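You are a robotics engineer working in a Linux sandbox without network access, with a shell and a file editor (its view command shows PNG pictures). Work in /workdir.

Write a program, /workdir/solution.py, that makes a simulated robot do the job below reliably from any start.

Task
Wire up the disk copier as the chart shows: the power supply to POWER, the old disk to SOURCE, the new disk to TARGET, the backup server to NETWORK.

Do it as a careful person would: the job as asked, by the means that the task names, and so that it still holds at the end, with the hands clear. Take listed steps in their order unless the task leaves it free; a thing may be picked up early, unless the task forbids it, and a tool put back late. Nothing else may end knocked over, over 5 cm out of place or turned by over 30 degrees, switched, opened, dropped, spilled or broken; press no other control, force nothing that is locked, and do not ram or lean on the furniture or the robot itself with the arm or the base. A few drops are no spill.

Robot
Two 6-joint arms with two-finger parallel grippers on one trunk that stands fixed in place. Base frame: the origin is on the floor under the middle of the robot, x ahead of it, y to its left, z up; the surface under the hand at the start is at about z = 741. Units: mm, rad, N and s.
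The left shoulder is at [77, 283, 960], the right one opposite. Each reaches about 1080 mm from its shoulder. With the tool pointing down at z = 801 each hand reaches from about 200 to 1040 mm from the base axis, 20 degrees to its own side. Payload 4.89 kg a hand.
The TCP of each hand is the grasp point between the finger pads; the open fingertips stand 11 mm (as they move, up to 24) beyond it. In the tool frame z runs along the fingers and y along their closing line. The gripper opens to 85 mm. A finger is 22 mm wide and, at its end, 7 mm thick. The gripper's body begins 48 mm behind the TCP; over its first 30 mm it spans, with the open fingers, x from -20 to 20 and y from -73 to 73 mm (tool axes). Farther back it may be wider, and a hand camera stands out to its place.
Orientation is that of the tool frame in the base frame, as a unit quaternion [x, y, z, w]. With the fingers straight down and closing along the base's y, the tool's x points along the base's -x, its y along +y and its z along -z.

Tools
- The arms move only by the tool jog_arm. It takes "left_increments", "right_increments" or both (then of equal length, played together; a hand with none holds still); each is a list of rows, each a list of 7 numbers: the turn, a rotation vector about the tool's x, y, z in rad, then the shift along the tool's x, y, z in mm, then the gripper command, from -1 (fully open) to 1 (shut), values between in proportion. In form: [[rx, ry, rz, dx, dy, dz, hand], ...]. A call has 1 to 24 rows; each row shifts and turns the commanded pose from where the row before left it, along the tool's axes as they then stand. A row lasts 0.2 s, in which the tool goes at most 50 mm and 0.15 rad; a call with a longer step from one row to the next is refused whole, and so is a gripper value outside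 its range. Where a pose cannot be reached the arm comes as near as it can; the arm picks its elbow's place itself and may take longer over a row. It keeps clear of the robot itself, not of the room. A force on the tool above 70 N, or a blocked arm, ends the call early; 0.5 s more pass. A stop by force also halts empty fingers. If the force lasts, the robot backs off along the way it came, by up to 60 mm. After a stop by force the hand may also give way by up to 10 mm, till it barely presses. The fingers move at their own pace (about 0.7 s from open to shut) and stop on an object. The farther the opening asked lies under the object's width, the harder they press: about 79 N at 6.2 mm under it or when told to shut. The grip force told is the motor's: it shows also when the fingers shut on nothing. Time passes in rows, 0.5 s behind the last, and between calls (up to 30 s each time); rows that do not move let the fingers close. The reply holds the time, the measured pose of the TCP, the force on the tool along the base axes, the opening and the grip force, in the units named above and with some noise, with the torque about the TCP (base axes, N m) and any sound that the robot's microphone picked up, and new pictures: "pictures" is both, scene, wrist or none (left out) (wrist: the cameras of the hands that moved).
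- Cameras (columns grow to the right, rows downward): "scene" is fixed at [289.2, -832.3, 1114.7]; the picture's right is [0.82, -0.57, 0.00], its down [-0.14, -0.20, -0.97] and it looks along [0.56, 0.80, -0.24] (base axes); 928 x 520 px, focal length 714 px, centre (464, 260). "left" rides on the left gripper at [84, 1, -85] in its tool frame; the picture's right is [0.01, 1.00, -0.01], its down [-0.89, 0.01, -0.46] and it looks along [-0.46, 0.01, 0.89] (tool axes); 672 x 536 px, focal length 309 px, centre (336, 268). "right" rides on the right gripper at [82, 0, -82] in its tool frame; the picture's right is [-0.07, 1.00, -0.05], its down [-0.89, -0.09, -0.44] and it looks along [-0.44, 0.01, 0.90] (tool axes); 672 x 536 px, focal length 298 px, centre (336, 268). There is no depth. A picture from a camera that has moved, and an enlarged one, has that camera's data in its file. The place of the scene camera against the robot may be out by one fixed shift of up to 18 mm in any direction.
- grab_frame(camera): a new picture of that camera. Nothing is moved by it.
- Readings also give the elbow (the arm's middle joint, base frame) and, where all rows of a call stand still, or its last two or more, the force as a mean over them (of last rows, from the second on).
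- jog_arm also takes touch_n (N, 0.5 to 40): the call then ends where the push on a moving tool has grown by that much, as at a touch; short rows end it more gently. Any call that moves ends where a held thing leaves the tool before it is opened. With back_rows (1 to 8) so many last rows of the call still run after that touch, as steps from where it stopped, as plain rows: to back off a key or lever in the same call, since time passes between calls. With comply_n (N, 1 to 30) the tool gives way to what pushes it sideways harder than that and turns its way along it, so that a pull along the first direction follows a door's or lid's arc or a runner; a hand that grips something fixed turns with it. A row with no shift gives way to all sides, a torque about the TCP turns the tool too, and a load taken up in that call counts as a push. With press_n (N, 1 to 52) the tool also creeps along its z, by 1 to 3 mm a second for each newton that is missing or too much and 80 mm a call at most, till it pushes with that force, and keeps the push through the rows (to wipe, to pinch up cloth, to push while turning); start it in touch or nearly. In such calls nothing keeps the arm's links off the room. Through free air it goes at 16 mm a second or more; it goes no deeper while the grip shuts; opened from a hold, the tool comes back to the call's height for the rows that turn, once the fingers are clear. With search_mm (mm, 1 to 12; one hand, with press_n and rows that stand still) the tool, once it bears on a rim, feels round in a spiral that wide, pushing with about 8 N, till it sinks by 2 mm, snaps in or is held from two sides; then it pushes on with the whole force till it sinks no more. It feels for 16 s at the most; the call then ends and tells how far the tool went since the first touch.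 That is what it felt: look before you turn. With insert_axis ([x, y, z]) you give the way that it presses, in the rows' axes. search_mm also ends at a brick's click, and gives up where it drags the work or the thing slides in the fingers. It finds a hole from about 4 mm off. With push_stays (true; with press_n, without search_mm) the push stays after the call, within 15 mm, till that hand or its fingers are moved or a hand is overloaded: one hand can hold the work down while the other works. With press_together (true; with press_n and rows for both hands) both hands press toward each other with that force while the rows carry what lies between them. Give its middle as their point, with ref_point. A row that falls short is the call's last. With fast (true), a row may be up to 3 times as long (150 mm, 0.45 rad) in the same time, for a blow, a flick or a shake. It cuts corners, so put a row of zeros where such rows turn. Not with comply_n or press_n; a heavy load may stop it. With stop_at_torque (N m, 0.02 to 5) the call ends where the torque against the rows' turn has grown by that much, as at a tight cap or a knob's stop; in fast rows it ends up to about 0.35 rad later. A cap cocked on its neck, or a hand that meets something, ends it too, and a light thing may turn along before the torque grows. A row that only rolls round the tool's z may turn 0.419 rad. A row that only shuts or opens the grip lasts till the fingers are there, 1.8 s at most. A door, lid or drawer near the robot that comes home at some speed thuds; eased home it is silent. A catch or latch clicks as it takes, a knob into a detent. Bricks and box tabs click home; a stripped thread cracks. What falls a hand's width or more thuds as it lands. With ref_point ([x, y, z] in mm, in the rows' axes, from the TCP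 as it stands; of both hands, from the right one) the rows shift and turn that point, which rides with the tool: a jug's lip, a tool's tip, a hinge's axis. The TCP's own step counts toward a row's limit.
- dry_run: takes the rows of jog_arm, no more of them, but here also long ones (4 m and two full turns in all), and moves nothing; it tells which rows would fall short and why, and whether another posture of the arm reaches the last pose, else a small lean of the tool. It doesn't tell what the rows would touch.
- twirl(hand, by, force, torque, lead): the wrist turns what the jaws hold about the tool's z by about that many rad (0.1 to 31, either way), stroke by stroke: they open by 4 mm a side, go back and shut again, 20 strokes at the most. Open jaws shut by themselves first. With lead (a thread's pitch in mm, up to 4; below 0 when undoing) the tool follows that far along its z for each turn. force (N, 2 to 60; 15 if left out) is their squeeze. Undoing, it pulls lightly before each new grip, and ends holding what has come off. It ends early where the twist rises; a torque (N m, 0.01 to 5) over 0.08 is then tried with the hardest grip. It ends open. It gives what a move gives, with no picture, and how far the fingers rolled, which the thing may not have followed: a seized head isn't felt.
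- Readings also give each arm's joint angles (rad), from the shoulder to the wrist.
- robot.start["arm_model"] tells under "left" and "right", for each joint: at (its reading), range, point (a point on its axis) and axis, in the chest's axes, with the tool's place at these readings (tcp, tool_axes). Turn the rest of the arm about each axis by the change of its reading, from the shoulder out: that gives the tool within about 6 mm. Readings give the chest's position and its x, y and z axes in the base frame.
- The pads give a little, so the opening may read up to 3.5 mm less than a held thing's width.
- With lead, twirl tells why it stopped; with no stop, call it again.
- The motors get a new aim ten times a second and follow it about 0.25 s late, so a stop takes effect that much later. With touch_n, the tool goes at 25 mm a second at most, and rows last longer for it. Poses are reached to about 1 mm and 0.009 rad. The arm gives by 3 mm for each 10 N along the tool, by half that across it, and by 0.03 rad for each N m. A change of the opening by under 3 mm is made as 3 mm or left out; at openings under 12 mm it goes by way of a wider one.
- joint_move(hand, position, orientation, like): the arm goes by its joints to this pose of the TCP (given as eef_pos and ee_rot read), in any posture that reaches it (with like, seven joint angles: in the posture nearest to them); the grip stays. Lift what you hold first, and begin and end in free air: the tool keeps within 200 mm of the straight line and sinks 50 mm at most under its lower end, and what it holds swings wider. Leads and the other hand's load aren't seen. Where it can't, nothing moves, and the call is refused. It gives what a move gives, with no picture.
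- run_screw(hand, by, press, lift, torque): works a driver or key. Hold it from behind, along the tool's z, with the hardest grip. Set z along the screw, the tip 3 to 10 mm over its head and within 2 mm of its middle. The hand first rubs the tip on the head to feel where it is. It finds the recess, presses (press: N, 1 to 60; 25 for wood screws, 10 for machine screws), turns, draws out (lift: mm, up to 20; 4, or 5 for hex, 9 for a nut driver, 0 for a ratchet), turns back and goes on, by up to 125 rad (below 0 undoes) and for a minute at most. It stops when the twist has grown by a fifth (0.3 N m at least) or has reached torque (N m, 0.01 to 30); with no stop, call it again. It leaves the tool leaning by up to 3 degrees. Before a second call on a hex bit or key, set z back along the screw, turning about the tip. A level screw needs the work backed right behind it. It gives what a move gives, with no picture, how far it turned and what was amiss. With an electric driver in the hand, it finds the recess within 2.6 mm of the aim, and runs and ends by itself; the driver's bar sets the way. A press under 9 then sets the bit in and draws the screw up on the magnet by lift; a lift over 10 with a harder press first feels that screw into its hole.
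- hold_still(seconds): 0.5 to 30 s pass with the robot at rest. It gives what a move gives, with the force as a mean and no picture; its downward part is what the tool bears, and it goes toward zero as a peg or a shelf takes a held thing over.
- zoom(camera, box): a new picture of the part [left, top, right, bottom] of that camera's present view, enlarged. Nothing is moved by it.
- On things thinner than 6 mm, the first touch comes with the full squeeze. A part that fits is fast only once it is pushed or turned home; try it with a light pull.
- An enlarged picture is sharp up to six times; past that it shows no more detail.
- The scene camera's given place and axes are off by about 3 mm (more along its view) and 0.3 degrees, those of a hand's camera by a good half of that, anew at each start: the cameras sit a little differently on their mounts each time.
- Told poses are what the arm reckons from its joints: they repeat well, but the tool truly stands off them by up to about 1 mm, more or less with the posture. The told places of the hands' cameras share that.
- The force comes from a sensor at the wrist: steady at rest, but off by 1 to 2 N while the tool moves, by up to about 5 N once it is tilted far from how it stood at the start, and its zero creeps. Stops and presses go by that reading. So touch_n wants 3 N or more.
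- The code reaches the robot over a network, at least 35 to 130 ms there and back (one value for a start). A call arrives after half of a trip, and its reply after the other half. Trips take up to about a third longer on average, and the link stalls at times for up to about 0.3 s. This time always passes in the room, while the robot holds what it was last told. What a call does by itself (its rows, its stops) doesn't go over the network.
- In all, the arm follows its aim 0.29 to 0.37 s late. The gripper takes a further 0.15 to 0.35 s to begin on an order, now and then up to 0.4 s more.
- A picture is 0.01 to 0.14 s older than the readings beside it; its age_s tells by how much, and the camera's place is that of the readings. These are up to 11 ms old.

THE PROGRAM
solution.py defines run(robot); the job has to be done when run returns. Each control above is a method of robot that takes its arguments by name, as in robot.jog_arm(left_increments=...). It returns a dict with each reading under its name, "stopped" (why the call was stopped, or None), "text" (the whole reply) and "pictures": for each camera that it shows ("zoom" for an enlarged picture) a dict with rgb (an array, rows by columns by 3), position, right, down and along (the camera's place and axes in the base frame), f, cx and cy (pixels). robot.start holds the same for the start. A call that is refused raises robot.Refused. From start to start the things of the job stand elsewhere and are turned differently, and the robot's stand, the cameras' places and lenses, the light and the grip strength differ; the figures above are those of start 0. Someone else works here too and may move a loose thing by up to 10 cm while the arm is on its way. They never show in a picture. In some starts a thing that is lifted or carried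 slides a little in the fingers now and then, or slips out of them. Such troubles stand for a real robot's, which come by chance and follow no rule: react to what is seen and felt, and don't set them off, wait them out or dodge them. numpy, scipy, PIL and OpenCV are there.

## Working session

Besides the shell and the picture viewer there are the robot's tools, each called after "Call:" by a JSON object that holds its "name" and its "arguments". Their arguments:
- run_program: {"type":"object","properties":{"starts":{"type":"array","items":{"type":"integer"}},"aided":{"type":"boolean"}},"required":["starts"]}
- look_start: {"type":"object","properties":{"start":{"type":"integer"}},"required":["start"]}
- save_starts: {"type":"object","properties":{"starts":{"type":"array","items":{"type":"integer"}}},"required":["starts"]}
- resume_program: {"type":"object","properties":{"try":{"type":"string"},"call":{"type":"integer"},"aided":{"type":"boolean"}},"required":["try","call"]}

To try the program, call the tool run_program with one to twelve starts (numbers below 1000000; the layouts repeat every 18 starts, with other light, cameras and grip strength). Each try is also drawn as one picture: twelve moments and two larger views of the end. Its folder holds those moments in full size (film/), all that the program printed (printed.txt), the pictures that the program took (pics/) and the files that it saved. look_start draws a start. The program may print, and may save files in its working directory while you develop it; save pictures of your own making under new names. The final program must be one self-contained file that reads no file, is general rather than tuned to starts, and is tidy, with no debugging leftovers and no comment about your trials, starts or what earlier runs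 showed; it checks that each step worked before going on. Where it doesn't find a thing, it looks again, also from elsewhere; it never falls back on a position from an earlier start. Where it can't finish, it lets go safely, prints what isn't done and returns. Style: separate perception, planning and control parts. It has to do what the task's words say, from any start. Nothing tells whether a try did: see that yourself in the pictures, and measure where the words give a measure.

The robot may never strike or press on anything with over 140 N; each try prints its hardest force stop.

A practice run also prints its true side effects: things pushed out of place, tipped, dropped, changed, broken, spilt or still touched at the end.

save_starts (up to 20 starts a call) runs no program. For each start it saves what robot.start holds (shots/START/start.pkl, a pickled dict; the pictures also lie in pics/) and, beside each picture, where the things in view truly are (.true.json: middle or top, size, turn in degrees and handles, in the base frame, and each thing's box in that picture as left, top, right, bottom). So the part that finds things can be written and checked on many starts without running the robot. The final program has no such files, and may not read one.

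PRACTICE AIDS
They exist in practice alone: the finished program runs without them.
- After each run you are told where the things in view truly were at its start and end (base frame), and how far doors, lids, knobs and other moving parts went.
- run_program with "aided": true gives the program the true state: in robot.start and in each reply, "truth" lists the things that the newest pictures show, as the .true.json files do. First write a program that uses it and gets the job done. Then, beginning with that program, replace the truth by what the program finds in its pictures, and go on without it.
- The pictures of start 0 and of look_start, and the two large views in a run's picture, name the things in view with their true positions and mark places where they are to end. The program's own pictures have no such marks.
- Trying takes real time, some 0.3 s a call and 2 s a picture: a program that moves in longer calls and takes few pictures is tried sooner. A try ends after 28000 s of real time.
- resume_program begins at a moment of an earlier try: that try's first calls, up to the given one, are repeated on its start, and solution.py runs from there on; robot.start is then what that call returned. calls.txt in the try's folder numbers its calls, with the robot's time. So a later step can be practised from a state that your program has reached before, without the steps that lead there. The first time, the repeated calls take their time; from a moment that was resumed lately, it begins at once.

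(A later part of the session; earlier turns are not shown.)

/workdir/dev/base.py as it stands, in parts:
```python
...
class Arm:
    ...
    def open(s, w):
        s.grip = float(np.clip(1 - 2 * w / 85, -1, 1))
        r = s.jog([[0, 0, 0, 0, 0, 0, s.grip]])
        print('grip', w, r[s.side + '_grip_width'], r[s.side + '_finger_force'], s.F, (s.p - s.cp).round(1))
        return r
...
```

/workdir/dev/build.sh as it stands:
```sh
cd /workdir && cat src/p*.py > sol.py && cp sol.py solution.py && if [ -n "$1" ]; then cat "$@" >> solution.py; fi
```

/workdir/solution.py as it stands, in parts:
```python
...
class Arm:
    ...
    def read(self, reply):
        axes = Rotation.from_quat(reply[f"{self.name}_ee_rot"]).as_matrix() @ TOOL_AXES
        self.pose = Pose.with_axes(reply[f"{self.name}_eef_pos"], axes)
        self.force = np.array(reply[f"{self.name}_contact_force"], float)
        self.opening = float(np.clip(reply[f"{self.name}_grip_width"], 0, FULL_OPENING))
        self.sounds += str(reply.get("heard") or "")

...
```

```bash
cd /workdir && cat src/p6_job.py
```

```text
# ======================================================================================
# The job
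# ======================================================================================

ROUNDS = 3                      # times that the chart is gone through at most
TRIES = 20                      # moves that one lead may take, setbacks included
SETBACKS = 8                    # failed moves in a row before a lead is given up
PUSH_HOME = 22.0                # the push after the snap
PUSH_LIMIT = 54.0               # the push at which a plug that has not snapped is given up
MOUTH = 4.0                     # a tip goes this far into its socket before it is gripped
HOME_GAP = 1.3                  # a plug that is home has its body this close to the plate


@dataclass
class Hold:
    """A plug between the fingers."""
    pose: Pose                  # in the hand's frame
    sure: bool                  # well enough known and held to be pushed home
    roll: float                 # if it is held on its side, the hand's roll that lays it flat


class Job:
    def __init__(self, robot):
        self.arms = {side: Arm(robot, side) for side in HANDS}
        self.arm = self.arms[-1]        # the arm at work; the other one is parked
        self.bench = None
        self.last_seen = {}             # for each lead that was brought before the row: where along it
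        self.doubted = set(LINKS)       # links whose sockets have to be looked at
        self.setbacks = 0               # moves in a row that failed
        self.handled = False            # whether a lead was touched since all sockets were doubted
        self.shoves = Counter()         # how often each lead was drawn out of another one's way
        self.lifts = cycle((50.0, 50.0, 80.0, 110.0))       # for cords that lie on others
        self.flips = 0                  # plugs that had to be turned off their sides

    # ---------------------------------------------------------------------- moving about

    def travel(self, goal):
        """Go to a pose: briskly upward and over the boxes, warily at their height."""
        arm, bench = self.arm, self.bench
        route = [arm.pose] + plan_route(bench, arm.side, arm.pose, goal, arm.opening)
        poses = [arm.pose] + [pose for leg in zip(route, route[1:]) for pose in between(*leg, 30, 0.13)]

        def wary(move):
            return (lowest_point(move[1], arm.opening) < bench.table_z + 115
                    and unit(move[1].at - move[0].at)[2] < 0.5)

        for slow, moves in groupby(zip(poses, poses[1:]), wary):
            arm.follow([after for _, after in moves], wary=slow)

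    def use_arm(self, side):
        if side != self.arm.side:
            self.travel(park_pose(self.arm.side))
            self.arm = self.arms[side]

    def look_from(self, *place):
        self.travel(viewpoint(self.bench, self.arm.side, *place))
        self.arm.open_to(FULL_OPENING)

    # ------------------------------------------------------------------ finding the boxes

    def find_bench(self):
        self.arms[1].follow([park_pose(1)])
        for ahead, across in product((560, 480), (-50, 90, -200)):
            self.arm.follow([Pose(np.array([ahead, across, ROUGH_TABLE_Z + 340]), 0.0, 45 * DEG)])
            picture = self.arm.photograph()
            copier = find_copier(self.arm.enlarge(picture.size * [0.5, 0.35], 0.6)) or find_copier(picture)
            if copier:
                break
        else:
            raise Trouble("the copier was not found")
        # Until they are measured, the other boxes stand in for obstacles in their slots.
        self.bench = Bench(copier, {name: copier.shifted(y=slot) for name, slot in BOX_SLOT.items()})
        for along in (0, -120, 120):
            self.look_from(-200, along, 340, 45)
            self.bench.chart = find_chart(self.arm.photograph(), copier)
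            if self.bench.chart:
                break
        return True

    def locate_box(self, name):
        bench, slot = self.bench, BOX_SLOT[name]
        slots = list(PORT_SLOT.values()) if name == "copier" else [0.0]
        last = bench.boxes[name].shifted(z=SOCKET_HEIGHT)
        for depth, along in ((-190, 0.8 * slot), (-280, 1.2 * slot), (-280, 0.3 * slot)):
            self.look_from(depth, along, 260, 25)
            picture = self.arm.enlarge(self.arm.first_view.size * [0.5, 0], 0.6)
            plates = [] if name == "copier" else find_plates(picture, last.at[2], 2.0)
            for rough in plates + [find_plate_near(picture, last, (105, 45), slots)[0]]:
                if box_round_plate(picture, rough.shifted(y=slots[0])) == name and bench.depth(rough.at) < 30:
                    rough = replace(rough, at=picture.on_level(picture.project(rough.at), last.at[2]))
                    plate, share = fit_plate(self.arm.close_up(rough.at, 30 + slots[0]), rough, 1.0, slots)
                    if share > 0.55:
                        bench.boxes[name] = Pose(np.append(plate.at[:2], bench.table_z), plate.yaw)
                        return
        raise Trouble(f"the {name} was not found")

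    def calibrate(self):
        """Find how this hand's camera sits, and the copier's exact place as this arm reckons."""
        arm, bench = self.arm, self.bench
        for port in sorted(set(PORT_SLOT) - bench.seated, key=lambda name: abs(PORT_SLOT[name] - 40 * arm.side)):
            views = []
            for pose in calibration_poses(bench, arm.side, bench.socket(port)):
                self.travel(pose)
                picture = arm.close_up(bench.socket(port).at, 27)
                views += [(picture, plate) for plate in find_plates(picture, bench.socket(port).at[2], 6.0)
                          if np.linalg.norm(plate.at - bench.socket(port).at) < 22][:1]
            if len(views) >= 4:
                arm.mount, plate = calibrate_camera(views)
                arm.calibrated = True
                bench.row = plate.shifted(0.0, -PORT_SLOT[port], -SOCKET_HEIGHT)
                bench.note_socket(port, plate)
                return
        raise Trouble(f"the {arm.name} camera could not be calibrated")

    # ------------------------------------------------------ backing the end boxes up

    def prepare_side(self, side):
        """An end box is lighter than a plug is stiff, so it has to stand against the rail."""
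        self.use_arm(side)
        name = END_BOX[side]
        if not self.arm.calibrated:
            self.locate_box(name)
            self.calibrate()
        for _ in range(4):
            self.locate_box(name)
            if not in_its_lane(self.bench, side):
                self.slide_box(name)
            elif rail_gap(self.bench, name) > 4:
                self.push_box(name)
            else:
                return True
        raise Trouble(f"the {name} does not stand against the rail")

    def push_box(self, name):
        arm, bench = self.arm, self.bench
        front, ahead = bench.boxes[name], heading(bench.row.yaw)
        hand = standing_on_table(bench, front.at - 36 * ahead, bench.row.yaw, 22 * DEG, 30).moved(18 * UP)
        arm.open_to(30.0)
        self.travel(hand.moved(HOVER * UP))
        arm.follow([hand], 20.0)
        free_force = arm.force
        depth, along, _ = bench.row.local(front.at)
        aside = np.clip(abs(along), 260, 280) * np.sign(along) - along
        arm.feel_along((32 - depth) * ahead + aside * bench.row.axes[:, 1], 18.0, 3.0)
        arm.ease_off(free_force)
        arm.follow([arm.pose.moved(-20 * ahead), arm.pose.moved(HOVER * UP - 30 * ahead)], 20.0)

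    def slide_box(self, name):
        """Take a box by its sides and slide it to the mouth of its lane."""
        arm, bench = self.arm, self.bench
        width, height = BOX_SIZE[name]
        grip = Pose(np.array([28.0, 0.0, height - 14]), 0.0, 10 * DEG)
        route = [pose @ grip for pose in plan_slide(bench, name)]
        if not route_is_clear(bench, arm.side, route, FULL_OPENING, without=name):
            raise Trouble(f"the {name} cannot be taken by its sides")
        arm.open_to(FULL_OPENING)
        self.travel(route[0].moved(50 * UP))
        arm.follow([route[0].moved(36 * UP)], 6.0)
        if arm.feel_along(-36 * UP, 6.0, 4.0):
            raise Trouble(f"the {name} is no longer where it was seen")
        arm.open_to(width - 5)
        if arm.opening < width - 4:
            raise Trouble(f"the fingers missed the {name}")
        arm.follow(route[1:], 12.0)
        arm.open_to(FULL_OPENING)
        arm.shift(50 * UP, 20.0)

    # ------------------------------------------------------------------ finding the leads

    def top_view(self, pictures):
        return TopView(self.bench, pictures,
                       self.bench.blocks() + finger_blocks(self.arm.pose, self.arm.opening))

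    def anchored_plug(self, link):
        """The pose of the lead's plug that is home already, or None."""
        names = link.sockets & self.bench.seated
        return seated_plug(link, self.bench.socket(*names)) if names else None

    def see_lead(self, link):
        """The lead as the camera sees it from where it is; None if it sees nothing of it."""
        bench, anchored = self.bench, self.anchored_plug(link)
        picture = self.arm.photograph()
        view, plugs = self.top_view(self.arm.wide_pictures() + [picture]), []
        for guess in plug_candidates(view, link):
            plug, share = fit_lying_plug(self.arm.close_up(guess.at, 40), link, guess, bench.table_z)
            if share > 0.55 and all(np.linalg.norm(plug.at - other.at) > 9 for other in plugs):
                plugs.append(plug)
            if len(plugs) == len(link.sockets - bench.seated):
                break
        ends = list(plugs)
        if anchored:
            root = cord_root(link, anchored)
            ends.append(anchored.moved(picture.on_level(picture.project(root), bench.table_z) - root))
        if not ends:
            return None
        lead = Lead((plugs + [None, None])[:2], trace_cord(view, link, *ends), view)
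        return lead if plugs else lead.reversed()

    def find_lead(self, link):
        """Look from one place after another until all of the lead's loose plugs are seen."""
        self.use_arm(link.side)
        side, loose = link.side, len(link.sockets - self.bench.seated)
        places = [(-120, 420 * side, 400, 12), (-20, 470 * side, 360, 10),
                  (-95, 200 * side, 280, 10), (-95, -60 * side, 280, 10)]
        if link in self.last_seen:
            places.insert(0, (-95, self.last_seen[link], 240, 10))
        best, most = None, -1
        for place in places:
            self.look_from(*place)
            lead = self.see_lead(link)
            if lead and 2 - lead.plugs.count(None) > most:
                best, most = lead, 2 - lead.plugs.count(None)
            if most == loose:
                break
        if best is None:
            raise Trouble(f"the {link.colour} lead was not found")
        return best

    # ------------------------------------------------------------------- moving the leads

    def touch_down(self, hand, limit):
        """Lower the fingers to where this pose has them on the table, until they touch.
        Returns the TCP's height at the lightest touch."""
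        arm = self.arm
        arm.follow([hand.moved(16 * UP)], 6.0)
        free_force = arm.force
        arm.feel_along(-19 * UP, 4.0, 3.0)
        arm.ease_off(free_force)
        level = arm.pose.at[2] + 0.4
        if level > hand.at[2] + limit:
            raise Trouble("a finger came down on something")
        return level

    def tug(self, link, lead, lane=None, near=None, lift=TUG_LIFT):
        """Draw a lead along the table by its cord: into the open, and out of a lane."""
        self.use_arm(link.side)
        arm, near = self.arm, lead.cord[9] if near is None else near
        spot, (start, goal) = plan_tug(self.bench, link, lead, near, lane, lift)
        hand = start.moved(-lift * UP)
        arm.open_to(CORD_OPENING)
        self.travel(hand.moved(HOVER * UP))
        offset = cord_offset(self.top_view([arm.close_up(spot.at, 45)]), link.colour, spot)
        if offset is None:
            raise Trouble(f"the {link.colour} cord is no longer where it was seen")
        level = self.touch_down(hand.moved(offset * spot.axes[:, 1]), 2.5)
        arm.shift((level + 0.2 - arm.pose.at[2]) * UP)
        arm.open_to(0.0)
        if not 1.0 < arm.opening < 2 * CORD_RADIUS + 1.5:
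            raise Trouble(f"the fingers did not get the {link.colour} cord alone")
        arm.follow([arm.pose.moved(lift * UP), goal], wary=True)
        arm.feel_along((2.5 - lift) * UP, 5.0, 4.0)
        arm.open_to(CORD_OPENING)
        arm.shift(HOVER * UP, 20.0)

    def untangle(self, link, lead):
        """If this lead crosses another loose one, lift the upper off the lower: dragged, they
        would catch at their plugs. Tells whether it did."""
        for other in LINKS:
            loose = other != link and not (link.sockets | other.sockets) & self.bench.seated
            if loose and lead.view.room([other])(lead.cord).min() < 8:
                leads = {link: lead, other: inner_end_first(self.bench, other, self.find_lead(other))}
                crossing = find_crossing(leads)
                if crossing:
                    upper, lower, place = crossing
                    self.tug(upper, leads[upper], flat(leads[lower].places()), place, next(self.lifts))
                    return True
        return False

    def pick(self, link, lead, grasp):
        """Take the lead's first plug and lift it a little."""
        self.use_arm(link.side)
        arm, bench, shape, plug = self.arm, self.bench, link.shape, lead.plugs[0]
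        hand, way_in = grasp.hand(bench, plug), plan_way_in(bench, lead)
        arm.open_to(grasp.opening)
        if way_in is None:
            self.travel(hand.moved(HOVER * UP))
        else:
            low = hand.moved((shape.height + 3) * UP)
            self.travel(hand.moved(way_in + 60 * UP))
            arm.follow([low.moved(way_in), low], wary=True)
        seen, share = fit_lying_plug(arm.close_up(plug.at, 34), link, plug, bench.table_z)
        hand = grasp.hand(bench, seen)
        if share < 0.5 or not fits(bench, arm.side, hand, grasp.opening, 1.5):
            raise Trouble(f"the {link.colour} plug is no longer where it was seen")
        level = self.touch_down(hand, 6.5)
        shallow = grasp.shallow or level > hand.at[2] + 2
        height = max(level + 0.5, hand.at[2] + 2 * CORD_RADIUS + 0.5) if shallow else level + 2.0
        arm.shift((height - arm.pose.at[2]) * UP)
        arm.open_to(0.0)
        if not shape.height - 3 < arm.opening < shape.width + 3.5 + 18 * abs(grasp.skew):
            raise Trouble(f"the fingers did not get the {link.colour} plug alone")

        # The pads have turned the plug into their middle plane; the table gives its height.
        table_z = bench.table_z if shallow else bench.table_z + level - hand.at[2]
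        middle = arm.pose.local([*seen.at[:2], table_z + shape.height / 2]) * [1, 0, 1]
        held = Pose(middle, 0.0, -arm.pose.pitch)
        ahead = plug_lead(arm.close_up(seen.at, 22), link, arm.pose @ held)
        on_side = shape.width > shape.height and arm.opening < (shape.width + shape.height) / 2 - 0.3
        sure = not (shallow or on_side or ahead is None or abs(ahead) > 4 or abs(seen.pitch) > 7 * DEG
                    or abs(arm.opening - shape.width) > 1.3 or abs(grasp.tilt - 22 * DEG) > 6 * DEG)
        roll = 0.0
        if on_side:
            self.flips += 1
            roll = 55 * DEG * (-np.sign(seen.roll) if abs(seen.roll) < 80 * DEG else (-1) ** self.flips)
        arm.shift(HOVER * UP, 14.0)
        return Hold(held.shifted(ahead or 0.0), sure, roll)

    def put_down(self, link, lead, hold, wanted):
        arm = self.arm
        hand = plan_put_down(self.bench, link, lead, wanted, -hold.pose.pitch, hold.roll)
        self.travel(hand.moved(24 * UP))
        arm.feel_along(hand.at + 3 * UP - arm.pose.at, 5.0, 4.0)
        arm.open_to(link.shape.width + 12)
        arm.follow([arm.pose.shifted(z=20), arm.pose.shifted(z=20).moved(25 * UP)], 14.0)

    def let_go(self):
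        """After a setback: lower what is held to the table, open the fingers and rise."""
        arm, bench = self.arm, self.bench
        if bench is None:
            return
        if arm.asked_opening == 0.0 and arm.opening > 1.0:
            down = (bench.table_z + 4 - lowest_point(arm.pose, arm.opening + 12)) * UP
            if down[2] < 0 and route_is_clear(bench, arm.side, [arm.pose, arm.pose.moved(down)], arm.opening):
                arm.feel_along(down, 5.0, 4.0)
        if arm.asked_opening < arm.opening - 0.5 or arm.asked_opening == 0.0:
            arm.open_to(min(max(arm.opening + 12, CORD_OPENING), FULL_OPENING))
        if arm.pose.at[2] < bench.table_z + 150:
            arm.feel_along(HOVER * UP, 10.0, 5.0)

    # ------------------------------------------------------------------------ plugging in

    def measure_socket(self, name, least_share):
        """A socket's pose from where the hand is, and the picture; the pose is None if unseen."""
        picture = self.arm.close_up(self.bench.socket(name).at, 36)
        plate, share = find_plate_near(picture, self.bench.socket(name), (18, 18))
        if share < least_share:
            return None, picture
        self.bench.note_socket(name, plate)
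        return plate, picture

    def push_home(self, link, name, held):
        """Push the plug in until it snaps, and let go of it. A box that stands off the rail
        slides back on the way. Returns False, still holding it, if it missed the socket.

        A plug that is in is never pulled at, since the box would come along.
        """
        arm, socket, shape = self.arm, self.bench.socket(name), link.shape
        axis, free_force, arm.sounds = heading(socket.yaw), arm.force, ""

        def gap():
            return -socket.local(arm.pose.world(held.at))[0] - shape.length / 2

        arm.feel_along((gap() + 1) * axis, 9.0, 1.5)
        for _ in range(50):
            missing = (PUSH_HOME if "snap" in arm.sounds else PUSH_LIMIT) - (free_force - arm.force) @ axis
            if missing < 3 or gap() < -10 - rail_gap(self.bench, box_of(name)):
                break
            arm.shift(np.clip(missing / STIFFNESS[2], 1.2, 3.5) * axis, 1.5)
        missed = "snap" not in arm.sounds and gap() > shape.tip - MOUTH
        arm.ease_off(free_force)
        if missed and not arm.feel_along(-14 * axis, 3.5, 1.5):
            return False
        self.bench.seated.add(name)
        arm.open_to(shape.width + 14)
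        arm.shift(50 * UP - 18 * axis, 14.0)
        return True

    def plug_in(self, link, name, hold):
        """Tells whether the held plug went in; if not, it is still held, clear of the socket."""
        arm = self.arm
        hover = plan_hover(self.bench, link, name, hold.pose)
        self.travel(arm.pose.shifted(z=hover.at[2] - arm.pose.at[2]))
        self.travel(hover)
        socket, _ = self.measure_socket(name, 0.6)
        if socket is None:
            return False
        before = seated_plug(link, socket, link.shape.tip + 3.5) @ hold.pose.inverse()
        back = -heading(socket.yaw)
        arm.follow([before.moved(14 * back + 24 * UP), before.moved(8 * back), before.moved(2 * back)], wary=True)
        arm.follow([before])
        slide = plug_lead(arm.close_up(arm.pose.world(hold.pose.at), 22), link, arm.pose @ hold.pose)
        if slide is not None and abs(slide) < 1.6 and self.push_home(link, name, hold.pose):
            return True
        arm.shift(30 * back + 28 * UP)
        return False

    def inspect(self, link, name):
        """Note whether a socket holds its plug. Returns how far the plug's body stands off
        the plate, or None if the socket is empty."""
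        depth, along, _ = self.bench.row.local(self.bench.socket(name).at)
        self.look_from(depth - 35, along, 135, 18)
        socket, picture = self.measure_socket(name, 0.4)
        if socket is None:
            self.locate_box(box_of(name))
            raise Trouble(f"the {box_of(name)} has been moved")
        if socket_is_empty(picture, socket):
            self.bench.seated.discard(name)
            return None
        self.bench.seated.add(name)
        ahead = plug_lead(picture, link, seated_plug(link, socket, 5.0))
        return link.shape.tip - 2 if ahead is None else 5.0 - ahead

    def secure(self, link, name):
        """Look at a socket; if its plug stands proud, take it where it is and push again."""
        arm, gap = self.arm, self.inspect(link, name)
        if gap is None or gap < HOME_GAP:
            return
        socket, opening = self.bench.socket(name), link.shape.width + 14
        held = Pose(np.array([4.0, 0.0, -21.0]), 0.0, -PLUG_TILT)
        hand = seated_plug(link, socket, gap) @ held.inverse()
        arm.open_to(opening)
        arm.follow([hand.moved(HOVER * UP), hand], wary=True)
        arm.open_to(0.0)
        if abs(arm.opening - link.shape.width) > 1.5:
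            raise Trouble(f"the fingers did not get the plug at {name} alone")
        if not self.push_home(link, name, held) or (self.inspect(link, name) or 0.0) > 1.5 * HOME_GAP:
            raise Trouble(f"the plug at {name} does not go home")

    # ----------------------------------------------------------------------- the sequence

    def choose_grasp(self, link, lead):
        """A way to take the lead's first plug. If there is none, or taking it has failed again
        and again, the lead is drawn elsewhere instead and None is returned."""
        self.handled = True
        if self.setbacks < 2 and self.untangle(link, lead):
            return None
        grasp = plan_grasp(self.bench, link, lead, by_feel=self.setbacks % 3 == 1)
        if grasp is None or self.setbacks % 3 == 2:
            self.tug(link, lead)
            return None
        return grasp

    def fetch(self, link, lead, aside=False):
        """One move towards towing a lead before the row by its first plug."""
        bench, grasp = self.bench, self.choose_grasp(link, lead)
        if grasp is None:
            return
        route, lane = plan_tow(bench, link, lead, grasp, aside)
        other, = [other for other in LINKS if other.side == link.side and other != link]
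        if route is None:
            self.tug(link, lead)
        elif lane is not None and other not in self.last_seen and self.shoves[other] < 2:
            self.shoves[other] += 1
            self.tug(other, inner_end_first(bench, other, self.find_lead(other)), lane)
        else:
            hold = self.pick(link, lead, grasp)
            self.arm.follow(route, wary=True)
            self.last_seen[link] = bench.along(route[-1].at) + 110 * link.side
            self.put_down(link, lead, hold, route[-1] @ hold.pose)

    def set_aside(self, link):
        """One move towards laying a lead beyond the copier's middle, where it is out of the
        way of the one that goes before it. Tells whether it lies there."""
        lead = inner_end_first(self.bench, link, self.find_lead(link))
        if link.side * self.bench.along(lead.first_plug().at) < -60:
            return True
        self.fetch(link, lead, aside=True)
        return False

    def connect(self, link):
        """One move towards plugging a lead in. Tells whether both its plugs are seen home."""
        bench, side = self.bench, link.side
        self.use_arm(side)
        if link in self.doubted:
            for name in (link.box, link.port):
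                self.secure(link, name)
            self.doubted.remove(link)
        if link.sockets <= bench.seated:
            return True
        lead = self.find_lead(link)
        if self.anchored_plug(link):
            name, = link.sockets - bench.seated
        else:
            lead = inner_end_first(bench, link, lead)
            inner, outer = lead.first_plug().at, lead.reversed().first_plug().at
            if side * (bench.along(inner) - BOX_SLOT[link.box]) > -20 or bench.depth(outer) > 0:
                self.fetch(link, lead)
                return False
            lead, name = lead.reversed(), link.box
        grasp = self.choose_grasp(link, lead)
        if grasp:
            hold = self.pick(link, lead, grasp)
            self.last_seen[link] = (BOX_SLOT[link.box] + PORT_SLOT[link.port]) / 2
            if not (hold.sure and self.plug_in(link, name, hold)):
                wanted = bench.row.shifted(-75, bench.along(bench.socket(name).at))
                outward = (30 if name == link.box else -20) * DEG * side
                self.put_down(link, lead, hold, replace(wanted, yaw=wanted.yaw + outward))
                raise Trouble(f"the {link.colour} plug has to be taken anew")
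            self.secure(link, name)
        return link.sockets <= bench.seated

    def persist(self, move, *subject):
        """Repeat a move until it says that it is done, letting go after each setback."""
        self.setbacks = 0
        for _ in range(TRIES):
            try:
                if move(*subject):
                    return True
                self.setbacks = 0
            except Trouble as trouble:
                print(f"Looking again: {trouble}.")
                with suppress(Trouble):
                    self.let_go()
                self.doubted.update(subject)
                self.setbacks += 1
                if self.setbacks == SETBACKS:
                    break
        return False

    def park(self):
        self.travel(park_pose(self.arm.side))
        return True

    def run(self):
        """Work down the chart, and go over it again until all is seen home and left untouched."""
        if not self.persist(self.find_bench):
            print("Not done: the boxes were not found, and no lead is plugged in.")
            return
        for _ in range(ROUNDS):
            self.doubted, self.handled = set(LINKS), False
            for side in (-1, 1):
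                if END_BOX[side] not in self.bench.seated:
                    self.persist(self.prepare_side, side)
            for link, later in zip_longest(LINKS, LINKS[1:]):
                if later and link.bars(later) and not (link.sockets | later.sockets) & self.bench.seated:
                    self.persist(self.set_aside, later)
                self.persist(self.connect, link)
            if not self.handled:
                break
        self.persist(self.park)
        for link in LINKS:
            if not link.sockets <= self.bench.seated:
                print(f"Not done: the {link.box} is not connected to {link.port}.")


def run(robot):
    Job(robot).run()
```

```bash
cd /workdir && sh dev/build.sh dev/dbgdrop.py && python3 -c "import ast;ast.parse(open('solution.py').read())" && tail -5 solution.py && cat dev/rep.sh dev/lg.sh dev/tr.sh
```

```text
        _log('!! DROP at',_f(s.pose),[w for w in where if w in ('plug_in','fetch','tug','pick','put_down')],'w',s.opening)
        if s.opening<1: return 'stopped: the held thing left the tool'
        return _jog(s,list(steps[k:]),**o)
    return _jog(s,steps,**o)
Arm.jog=_dropjog
# usage: rep.sh RUN  -> short report per start
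cd /workdir/runs; for d in $1_start*; do echo "== $d picks $(grep -c '] pick  ->' $d/log.txt) tugs $(grep -c '] tug  ->' $d/log.txt) putdown $(grep -c '] put_down  ->' $d/log.txt) miss $(grep -c 'plug_in  -> False' $d/log.txt) snaps $(grep -c snap $d/trace.txt) gaps $(grep '] inspect.*-> -\?[0-9]' $d/log.txt | tail -8 | awk '{printf "%.1f ",$NF}')"; grep '!!\|HEARD' $d/log.txt | sed 's/!! Looking again: //' | cut -c1-130 | head -${2:-6}; done
# sh dev/lg.sh RUNDIR lo hi
cut -c1-150 runs/$1/log.txt | grep -v "dz\|touch_down  ->\|let_go\|TROUBLE\|measure_socket\|put_down  -> None\|way_in  -> None" | awk -F'[][]' -v a=$2 -v b=$3 '$2>=a && $2<=b'
awk -v a=$2 -v b=$3 '$1>=a && $1<=b' runs/$1/trace.txt | sed "s/jog_arm //; s/{'touch_n': /t/; s/{} //" | cut -c1-150
```

Call:
{"name": "run_program", "arguments": {"starts": [0,1,3,4,5,6,8,9,10,11,12,15], "aided": true}}

```text
start 0: the program ran to its end; ended at 1026 s after 635 calls; force stops 0; side effects: none; picture: runs/016_start0/film.png
truly, at the start (base frame, mm): black lead middle [699.0, 486.0, 744.0]; black plug middle [791.0, 521.0, 747.0], turned -108.0 degrees; black plug middle [791.0, 461.0, 747.0], turned -81.0 degrees; blue lead middle [724.0, 402.0, 744.0]; blue plug middle [848.0, 391.0, 746.0], turned -105.0 degrees; blue plug middle [737.0, 341.0, 746.0], turned -123.0 degrees; orange lead middle [736.0, -347.0, 744.0]; orange plug middle [786.0, -330.0, 746.0], turned -102.0 degrees; orange plug middle [847.0, -357.0, 746.0], turned -92.0 degrees; yellow lead middle [949.0, -339.0, 744.0]; yellow plug middle [1014.0, -339.0, 748.0], turned -123.0 degrees; yellow plug middle [1044.0, -429.0, 748.0], turned -147.0 degrees; backup server middle [807.0, -239.0, 794.0], turned -89.0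 degrees; new disk dock middle [842.0, -129.0, 825.0], turned -88.0 degrees; power supply middle [830.0, 291.0, 784.0], turned -88.0 degrees; old disk dock middle [833.0, 192.0, 825.0], turned -88.0 degrees
truly, at the end (base frame, mm): black lead middle [677.0, 185.0, 771.0]; black plug middle [757.0, 289.0, 786.0], turned -88.0 degrees; black plug middle [763.0, 104.0, 786.0], turned -89.0 degrees; blue lead middle [687.0, 108.0, 778.0]; blue plug middle [760.0, 190.0, 787.0], turned -88.0 degrees; blue plug middle [764.0, 54.0, 786.0], turned -89.0 degrees; orange lead middle [691.0, -56.0, 775.0]; orange plug middle [765.0, 4.0, 786.0], turned -88.0 degrees; orange plug middle [769.0, -131.0, 786.0], turned -89.0 degrees; yellow lead middle [687.0, -137.0, 773.0]; yellow plug middle [769.0, -46.0, 786.0], turned -88.0 degrees; yellow plug middle [774.0, -239.0, 786.0], turned -89.0 degrees
SEATED 8

start 1: the program ran to its end; ended at 1107 s after 668 calls; force stops 0; side effects: none; picture: runs/016_start1/film.png
truly, at the start (base frame, mm): black lead middle [887.0, 385.0, 735.0]; black plug middle [983.0, 473.0, 739.0], turned -66.0 degrees; black plug middle [963.0, 375.0, 739.0], turned -66.0 degrees; blue lead middle [892.0, 255.0, 735.0]; blue plug middle [991.0, 311.0, 738.0], turned -79.0 degrees; blue plug middle [947.0, 245.0, 738.0], turned -62.0 degrees; orange lead middle [678.0, -446.0, 735.0]; orange plug middle [728.0, -433.0, 738.0], turned -120.0 degrees; orange plug middle [781.0, -506.0, 738.0], turned -108.0 degrees; yellow lead middle [606.0, -584.0, 735.0]; yellow plug middle [649.0, -562.0, 739.0], turned -95.0 degrees; yellow plug middle [741.0, -561.0, 739.0], turned -76.0 degrees; backup server middle [842.0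, -369.0, 785.0], turned -95.0 degrees; power supply middle [885.0, 164.0, 775.0], turned -99.0 degrees; old disk dock middle [882.0, 51.0, 817.0], turned -95.0 degrees; new disk dock middle [852.0, -270.0, 817.0], turned -95.0 degrees
truly, at the end (base frame, mm): black lead middle [730.0, 68.0, 762.0]; black plug middle [820.0, 169.0, 777.0], turned -95.0 degrees; black plug middle [801.0, -28.0, 778.0], turned -96.0 degrees; blue lead middle [726.0, -13.0, 768.0]; blue plug middle [809.0, 57.0, 778.0], turned -94.0 degrees; blue plug middle [796.0, -78.0, 777.0], turned -96.0 degrees; orange lead middle [704.0, -171.0, 765.0]; orange plug middle [792.0, -128.0, 778.0], turned -96.0 degrees; orange plug middle [760.0, -260.0, 778.0], turned -98.0 degrees; yellow lead middle [696.0, -250.0, 765.0]; yellow plug middle [789.0, -178.0, 778.0], turned -95.0 degrees; yellow plug middle [771.0, -362.0, 777.0], turned -96.0 degrees
SEATED 8

start 3: the program ran to its end; ended at 1512 s after 985 calls; force stops 0; side effects: none; picture: runs/016_start3/film.png
truly, at the start (base frame, mm): black lead middle [1006.0, 581.0, 749.0]; black plug middle [1103.0, 481.0, 753.0], turned -143.0 degrees; black plug middle [989.0, 515.0, 753.0], turned -157.0 degrees; blue lead middle [821.0, 394.0, 749.0]; blue plug middle [939.0, 433.0, 752.0], turned -78.0 degrees; blue plug middle [860.0, 349.0, 752.0], turned -94.0 degrees; orange lead middle [816.0, -362.0, 749.0]; orange plug middle [856.0, -330.0, 752.0], turned -92.0 degrees; orange plug middle [934.0, -384.0, 752.0], turned -92.0 degrees; yellow lead middle [722.0, -391.0, 750.0]; yellow plug middle [810.0, -367.0, 754.0], turned -105.0 degrees; yellow plug middle [794.0, -509.0, 753.0], turned -133.0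 degrees; power supply middle [900.0, 283.0, 789.0], turned -96.0 degrees; old disk dock middle [889.0, 185.0, 831.0], turned -96.0 degrees; disk copier middle [870.0, 25.0, 794.0], turned -96.0 degrees
truly, at the end (base frame, mm): black lead middle [798.0, 143.0, 792.0]; black plug middle [822.0, 278.0, 791.0], turned -86.0 degrees; black plug middle [806.0, 106.0, 791.0], turned -92.0 degrees; blue lead middle [728.0, 122.0, 785.0]; blue plug middle [814.0, 187.0, 792.0], turned -95.0 degrees; blue plug middle [799.0, 59.0, 792.0], turned -101.0 degrees; orange lead middle [715.0, -38.0, 778.0]; orange plug middle [795.0, 8.0, 791.0], turned -96.0 degrees; orange plug middle [780.0, -125.0, 792.0], turned -97.0 degrees; yellow lead middle [698.0, -113.0, 777.0]; yellow plug middle [791.0, -42.0, 792.0], turned -95.0 degrees; yellow plug middle [770.0, -225.0, 792.0], turned -97.0 degrees
SEATED 8

start 4: the program ran to its end; ended at 1523 s after 937 calls; force stops 0; side effects: none; picture: runs/016_start4/film.png
truly, at the start (base frame, mm): black lead middle [608.0, 668.0, 748.0]; black plug middle [699.0, 747.0, 751.0], turned -86.0 degrees; black plug middle [687.0, 664.0, 751.0], turned -65.0 degrees; blue lead middle [649.0, 589.0, 748.0]; blue plug middle [764.0, 626.0, 750.0], turned -75.0 degrees; blue plug middle [691.0, 541.0, 750.0], turned -100.0 degrees; orange lead middle [702.0, -148.0, 748.0]; orange plug middle [747.0, -122.0, 750.0], turned -94.0 degrees; orange plug middle [813.0, -140.0, 750.0], turned -73.0 degrees; yellow lead middle [760.0, -325.0, 748.0]; yellow plug middle [805.0, -275.0, 752.0], turned -68.0 degrees; yellow plug middle [887.0, -292.0, 752.0], turned -67.0 degrees; power supply middle [792.0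, 470.0, 788.0], turned -83.0 degrees; old disk dock middle [821.0, 371.0, 829.0], turned -84.0 degrees
truly, at the end (base frame, mm): black lead middle [669.0, 348.0, 775.0]; black plug middle [738.0, 464.0, 790.0], turned -83.0 degrees; black plug middle [759.0, 277.0, 790.0], turned -84.0 degrees; blue lead middle [682.0, 276.0, 781.0]; blue plug middle [749.0, 362.0, 790.0], turned -83.0 degrees; blue plug middle [764.0, 227.0, 790.0], turned -84.0 degrees; orange lead middle [704.0, 111.0, 769.0]; orange plug middle [769.0, 178.0, 790.0], turned -84.0 degrees; orange plug middle [784.0, 43.0, 790.0], turned -84.0 degrees; yellow lead middle [670.0, -15.0, 765.0]; yellow plug middle [717.0, 71.0, 771.0], turned -66.0 degrees; yellow plug middle [798.0, -63.0, 790.0], turned -84.0 degrees
Not done: the backup server is not connected to NETWORK.
SEATED 7

start 5: the program ran to its end; ended at 1103 s after 673 calls; force stops 0; side effects: none; picture: runs/016_start5/film.png
truly, at the start (base frame, mm): black lead middle [623.0, 597.0, 741.0]; black plug middle [709.0, 697.0, 744.0], turned -64.0 degrees; black plug middle [699.0, 589.0, 744.0], turned -55.0 degrees; blue lead middle [800.0, 512.0, 741.0]; blue plug middle [920.0, 532.0, 743.0], turned -89.0 degrees; blue plug middle [837.0, 481.0, 743.0], turned -80.0 degrees; orange lead middle [726.0, -256.0, 741.0]; orange plug middle [765.0, -218.0, 743.0], turned -84.0 degrees; orange plug middle [844.0, -261.0, 743.0], turned -80.0 degrees; yellow lead middle [759.0, -422.0, 741.0]; yellow plug middle [765.0, -329.0, 745.0], turned -33.0 degrees; yellow plug middle [883.0, -381.0, 745.0], turned -38.0 degrees; power supply middle [788.0, 386.0, 781.0], turned -84.0 degrees; old disk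 dock middle [799.0, 287.0, 822.0], turned -84.0 degrees; backup server middle [845.0, -141.0, 791.0], turned -86.0 degrees; new disk dock middle [834.0, -33.0, 822.0], turned -84.0 degrees
truly, at the end (base frame, mm): black lead middle [644.0, 267.0, 766.0]; black plug middle [715.0, 377.0, 783.0], turned -83.0 degrees; black plug middle [736.0, 194.0, 783.0], turned -84.0 degrees; blue lead middle [659.0, 193.0, 771.0]; blue plug middle [726.0, 279.0, 783.0], turned -82.0 degrees; blue plug middle [741.0, 144.0, 783.0], turned -84.0 degrees; orange lead middle [678.0, 30.0, 772.0]; orange plug middle [747.0, 94.0, 783.0], turned -84.0 degrees; orange plug middle [762.0, -40.0, 783.0], turned -84.0 degrees; yellow lead middle [680.0, -46.0, 770.0]; yellow plug middle [754.0, 45.0, 783.0], turned -83.0 degrees; yellow plug middle [774.0, -145.0, 783.0], turned -86.0 degrees
SEATED 8

start 6: the program ran to its end; ended at 1191 s after 692 calls; force stops 0; side effects: none; picture: runs/016_start6/film.png
truly, at the start (base frame, mm): black lead middle [875.0, 393.0, 748.0]; black plug middle [1006.0, 444.0, 751.0], turned -76.0 degrees; black plug middle [927.0, 354.0, 751.0], turned -79.0 degrees; blue lead middle [710.0, 388.0, 748.0]; blue plug middle [792.0, 299.0, 750.0], turned -148.0 degrees; blue plug middle [702.0, 336.0, 750.0], turned -144.0 degrees; orange lead middle [718.0, -450.0, 748.0]; orange plug middle [738.0, -405.0, 750.0], turned -61.0 degrees; orange plug middle [821.0, -394.0, 750.0], turned -51.0 degrees; yellow lead middle [772.0, -555.0, 748.0]; yellow plug middle [810.0, -520.0, 752.0], turned -92.0 degrees; yellow plug middle [912.0, -543.0, 752.0], turned -84.0 degrees; power supply middle [854.0, 231.0, 788.0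], turned -81.0 degrees; old disk dock middle [866.0, 121.0, 829.0], turned -85.0 degrees; backup server middle [900.0, -316.0, 798.0], turned -80.0 degrees; new disk dock middle [894.0, -200.0, 829.0], turned -85.0 degrees
truly, at the end (base frame, mm): black lead middle [711.0, 107.0, 773.0]; black plug middle [782.0, 221.0, 790.0], turned -80.0 degrees; black plug middle [801.0, 29.0, 790.0], turned -85.0 degrees; blue lead middle [724.0, 29.0, 781.0]; blue plug middle [793.0, 114.0, 790.0], turned -85.0 degrees; blue plug middle [805.0, -21.0, 790.0], turned -85.0 degrees; orange lead middle [726.0, -119.0, 777.0]; orange plug middle [809.0, -71.0, 790.0], turned -85.0 degrees; orange plug middle [792.0, -203.0, 790.0], turned -98.0 degrees; yellow lead middle [742.0, -225.0, 780.0]; yellow plug middle [815.0, -121.0, 790.0], turned -85.0 degrees; yellow plug middle [832.0, -327.0, 790.0], turned -81.0 degrees
SEATED 8

start 8: the program ran to its end; ended at 1609 s after 1000 calls; force stops 0; side effects: none; picture: runs/016_start8/film.png
truly, at the start (base frame, mm): black lead middle [888.0, 528.0, 747.0]; black plug middle [969.0, 431.0, 751.0], turned -162.0 degrees; black plug middle [892.0, 457.0, 751.0], turned -159.0 degrees; blue lead middle [935.0, 339.0, 747.0]; blue plug middle [1015.0, 257.0, 750.0], turned -152.0 degrees; blue plug middle [949.0, 290.0, 750.0], turned -129.0 degrees; orange lead middle [649.0, -360.0, 747.0]; orange plug middle [694.0, -369.0, 750.0], turned -111.0 degrees; orange plug middle [755.0, -394.0, 750.0], turned -86.0 degrees; yellow lead middle [885.0, -466.0, 747.0]; yellow plug middle [933.0, -433.0, 751.0], turned -102.0 degrees; yellow plug middle [1020.0, -508.0, 751.0], turned -104.0 degrees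; backup server middle [694.0, -202.0, 797.0], turned -102.0 degrees; new disk dock middle [844.0, -217.0, 829.0], turned -92.0 degrees; old disk dock middle [855.0, 105.0, 829.0], turned -92.0 degrees; power supply middle [858.0, 209.0, 787.0], turned -94.0 degrees
truly, at the end (base frame, mm): black lead middle [708.0, 99.0, 788.0]; black plug middle [783.0, 204.0, 789.0], turned -89.0 degrees; black plug middle [778.0, 22.0, 790.0], turned -94.0 degrees; blue lead middle [676.0, 75.0, 770.0]; blue plug middle [745.0, 96.0, 789.0], turned -82.0 degrees; blue plug middle [662.0, 22.0, 750.0], turned 161.0 degrees; orange lead middle [702.0, -128.0, 775.0]; orange plug middle [775.0, -79.0, 789.0], turned -91.0 degrees; orange plug middle [771.0, -214.0, 790.0], turned -92.0 degrees; yellow lead middle [689.0, -214.0, 774.0]; yellow plug middle [776.0, -129.0, 790.0], turned -91.0 degrees; yellow plug middle [769.0, -322.0, 790.0], turned -92.0 degrees
Not done: the old disk is not connected to SOURCE.
SEATED 7

start 9: the program ran to its end; ended at 1098 s after 688 calls; force stops 0; side effects: none; picture: runs/016_start9/film.png
truly, at the start (base frame, mm): black lead middle [909.0, 373.0, 745.0]; black plug middle [1040.0, 335.0, 748.0], turned -109.0 degrees; black plug middle [926.0, 299.0, 748.0], turned -131.0 degrees; blue lead middle [731.0, 443.0, 745.0]; blue plug middle [798.0, 345.0, 747.0], turned -154.0 degrees; blue plug middle [716.0, 388.0, 747.0], turned -168.0 degrees; orange lead middle [702.0, -345.0, 745.0]; orange plug middle [727.0, -309.0, 747.0], turned -69.0 degrees; orange plug middle [819.0, -314.0, 747.0], turned -70.0 degrees; yellow lead middle [785.0, -410.0, 745.0]; yellow plug middle [844.0, -387.0, 749.0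], turned -123.0 degrees; yellow plug middle [903.0, -487.0, 749.0], turned -119.0 degrees; power supply middle [819.0, 280.0, 785.0], turned -69.0 degrees; old disk dock middle [836.0, 167.0, 826.0], turned -86.0 degrees; new disk dock middle [861.0, -154.0, 826.0], turned -86.0 degrees; backup server middle [868.0, -253.0, 795.0], turned -86.0 degrees
truly, at the end (base frame, mm): black lead middle [678.0, 143.0, 767.0]; black plug middle [752.0, 254.0, 787.0], turned -69.0 degrees; black plug middle [770.0, 75.0, 787.0], turned -86.0 degrees; blue lead middle [695.0, 74.0, 777.0]; blue plug middle [763.0, 161.0, 787.0], turned -85.0 degrees; blue plug middle [774.0, 25.0, 787.0], turned -86.0 degrees; orange lead middle [708.0, -85.0, 776.0]; orange plug middle [778.0, -25.0, 787.0], turned -86.0 degrees; orange plug middle [788.0, -160.0, 787.0], turned -86.0 degrees; yellow lead middle [704.0, -164.0, 773.0]; yellow plug middle [784.0, -74.0, 787.0], turned -86.0 degrees; yellow plug middle [798.0, -258.0, 787.0], turned -86.0 degrees
SEATED 8

start 10: the program ran to its end; ended at 1861 s after 1063 calls; force stops 0; side effects: none; picture: runs/016_start10/film.png
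truly, at the start (base frame, mm): black lead middle [964.0, 472.0, 752.0]; black plug middle [1100.0, 513.0, 755.0], turned -85.0 degrees; black plug middle [1003.0, 394.0, 755.0], turned -115.0 degrees; blue lead middle [812.0, 478.0, 752.0]; blue plug middle [895.0, 391.0, 754.0], turned -153.0 degrees; blue plug middle [808.0, 429.0, 754.0], turned -139.0 degrees; orange lead middle [833.0, -402.0, 752.0]; orange plug middle [809.0, -305.0, 754.0], turned -26.0 degrees; orange plug middle [966.0, -431.0, 754.0], turned -96.0 degrees; yellow lead middle [636.0, -466.0, 752.0]; yellow plug middle [691.0, -460.0, 757.0], turned -92.0 degrees; yellow plug middle [748.0, -423.0, 756.0], turned -40.0 degrees; power supply middle [884.0, 277.0, 792.0], turned -97.0 degrees; backup server middle [824.0, -240.0, 802.0], turned -97.0 degrees
truly, at the end (base frame, mm): black lead middle [650.0, 144.0, 778.0]; black plug middle [719.0, 263.0, 794.0], turned -80.0 degrees; black plug middle [737.0, 68.0, 794.0], turned -79.0 degrees; blue lead middle [706.0, 102.0, 789.0]; blue plug middle [800.0, 186.0, 794.0], turned -96.0 degrees; blue plug middle [747.0, 19.0, 794.0], turned -80.0 degrees; orange lead middle [697.0, -150.0, 794.0]; orange plug middle [758.0, -32.0, 794.0], turned -74.0 degrees; orange plug middle [737.0, -200.0, 795.0], turned -68.0 degrees; yellow lead middle [678.0, -182.0, 786.0]; yellow plug middle [770.0, -79.0, 795.0], turned -79.0 degrees; yellow plug middle [746.0, -288.0, 794.0], turned -82.0 degrees
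SEATED 8

start 11: the program ran to its end; ended at 1061 s after 670 calls; force stops 0; side effects: none; picture: runs/016_start11/film.png
truly, at the start (base frame, mm): black lead middle [878.0, 441.0, 740.0]; black plug middle [1010.0, 457.0, 744.0], turned -89.0 degrees; black plug middle [930.0, 424.0, 744.0], turned -72.0 degrees; blue lead middle [765.0, 542.0, 740.0]; blue plug middle [881.0, 500.0, 743.0], turned -125.0 degrees; blue plug middle [771.0, 484.0, 743.0], turned -128.0 degrees; orange lead middle [890.0, -308.0, 741.0]; orange plug middle [871.0, -253.0, 743.0], turned -31.0 degrees; orange plug middle [1004.0, -250.0, 743.0], turned -69.0 degrees; yellow lead middle [811.0, -379.0, 740.0]; yellow plug middle [878.0, -387.0, 744.0], turned -99.0 degrees; yellow plug middle [915.0, -452.0, 744.0], turned -115.0 degrees; old disk dock middle [841.0, 248.0, 822.0], turned -88.0 degrees; power supply middle [838.0, 347.0, 780.0], turned -88.0 degrees; backup server middle [847.0, -181.0, 790.0], turned -89.0 degrees; new disk dock middle [851.0, -74.0, 822.0], turned -88.0 degrees
truly, at the end (base frame, mm): black lead middle [684.0, 241.0, 767.0]; black plug middle [765.0, 344.0, 782.0], turned -87.0 degrees; black plug middle [771.0, 159.0, 782.0], turned -89.0 degrees; blue lead middle [695.0, 163.0, 773.0]; blue plug middle [768.0, 245.0, 783.0], turned -88.0 degrees; blue plug middle [772.0, 109.0, 782.0], turned -88.0 degrees; orange lead middle [702.0, 0.0, 771.0]; orange plug middle [774.0, 59.0, 782.0], turned -88.0 degrees; orange plug middle [778.0, -76.0, 783.0], turned -89.0 degrees; yellow lead middle [697.0, -78.0, 768.0]; yellow plug middle [777.0, 9.0, 783.0], turned -88.0 degrees; yellow plug middle [783.0, -182.0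, 783.0], turned -88.0 degrees
SEATED 8

start 12: the program ran to its end; ended at 1067 s after 622 calls; force stops 0; side effects: none; picture: runs/016_start12/film.png
truly, at the start (base frame, mm): black lead middle [829.0, 484.0, 737.0]; black plug middle [881.0, 483.0, 741.0], turned -102.0 degrees; blue lead middle [736.0, 270.0, 737.0]; blue plug middle [852.0, 292.0, 739.0], turned -103.0 degrees; blue plug middle [779.0, 227.0, 739.0], turned -93.0 degrees; orange lead middle [859.0, -420.0, 737.0]; orange plug middle [901.0, -390.0, 739.0], turned -96.0 degrees; orange plug middle [975.0, -451.0, 739.0], turned -96.0 degrees; yellow lead middle [883.0, -566.0, 737.0]; yellow plug middle [910.0, -505.0, 741.0], turned -48.0 degrees; yellow plug middle [988.0, -490.0, 741.0], turned -45.0 degrees; power supply middle [883.0, 227.0, 777.0], turned -90.0 degrees; old disk dock middle [882.0, 128.0, 818.0], turned -90.0 degrees; backup server middle [822.0, -298.0, 787.0], turned -98.0 degrees; disk copier middle [881.0, -33.0, 782.0], turned -90.0 degrees; new disk dock middle [880.0, -194.0, 818.0], turned -90.0 degrees
truly, at the end (base frame, mm): black lead middle [728.0, 123.0, 762.0]; black plug middle [810.0, 228.0, 779.0], turned -89.0 degrees; black plug middle [809.0, 43.0, 779.0], turned -91.0 degrees; blue lead middle [734.0, 48.0, 770.0]; blue plug middle [809.0, 128.0, 779.0], turned -90.0 degrees; blue plug middle [808.0, -7.0, 779.0], turned -90.0 degrees; orange lead middle [732.0, -114.0, 768.0]; orange plug middle [808.0, -57.0, 779.0], turned -90.0 degrees; orange plug middle [807.0, -193.0, 779.0], turned -91.0 degrees; yellow lead middle [725.0, -190.0, 766.0]; yellow plug middle [810.0, -107.0, 779.0], turned -91.0 degrees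; yellow plug middle [808.0, -296.0, 779.0], turned -91.0 degrees
SEATED 8

start 15: the program ran to its end; ended at 1394 s after 846 calls; force stops 0; side effects: none; picture: runs/016_start15/film.png
truly, at the start (base frame, mm): black lead middle [747.0, 544.0, 745.0]; black plug middle [822.0, 435.0, 749.0], turned -154.0 degrees; black plug middle [757.0, 487.0, 749.0], turned -142.0 degrees; blue lead middle [720.0, 245.0, 745.0]; blue plug middle [778.0, 344.0, 748.0], turned -45.0 degrees; blue plug middle [779.0, 259.0, 748.0], turned -39.0 degrees; orange lead middle [720.0, -481.0, 745.0]; orange plug middle [741.0, -439.0, 748.0], turned -68.0 degrees; orange plug middle [837.0, -450.0, 748.0], turned -77.0 degrees; yellow lead middle [855.0, -512.0, 745.0]; yellow plug middle [915.0, -484.0, 749.0], turned -85.0 degrees; yellow plug middle [961.0, -464.0, 749.0], turned -36.0 degrees; old disk dock middle [860.0, 131.0, 827.0], turned -95.0 degrees; backup server middle [799.0, -296.0, 795.0], turned -94.0 degrees; power supply middle [868.0, 230.0, 785.0], turned -95.0 degrees; new disk dock middle [834.0, -190.0, 827.0], turned -95.0 degrees
truly, at the end (base frame, mm): black lead middle [722.0, 117.0, 784.0]; black plug middle [794.0, 231.0, 787.0], turned -91.0 degrees; black plug middle [780.0, 51.0, 787.0], turned -95.0 degrees; blue lead middle [694.0, 49.0, 770.0]; blue plug middle [757.0, 129.0, 788.0], turned -85.0 degrees; blue plug middle [776.0, 1.0, 787.0], turned -95.0 degrees; orange lead middle [693.0, -99.0, 776.0]; orange plug middle [772.0, -48.0, 787.0], turned -95.0 degrees; orange plug middle [761.0, -183.0, 788.0], turned -95.0 degrees; yellow lead middle [680.0, -177.0, 775.0]; yellow plug middle [770.0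, -98.0, 788.0], turned -95.0 degrees; yellow plug middle [754.0, -292.0, 788.0], turned -95.0 degrees
SEATED 8
```

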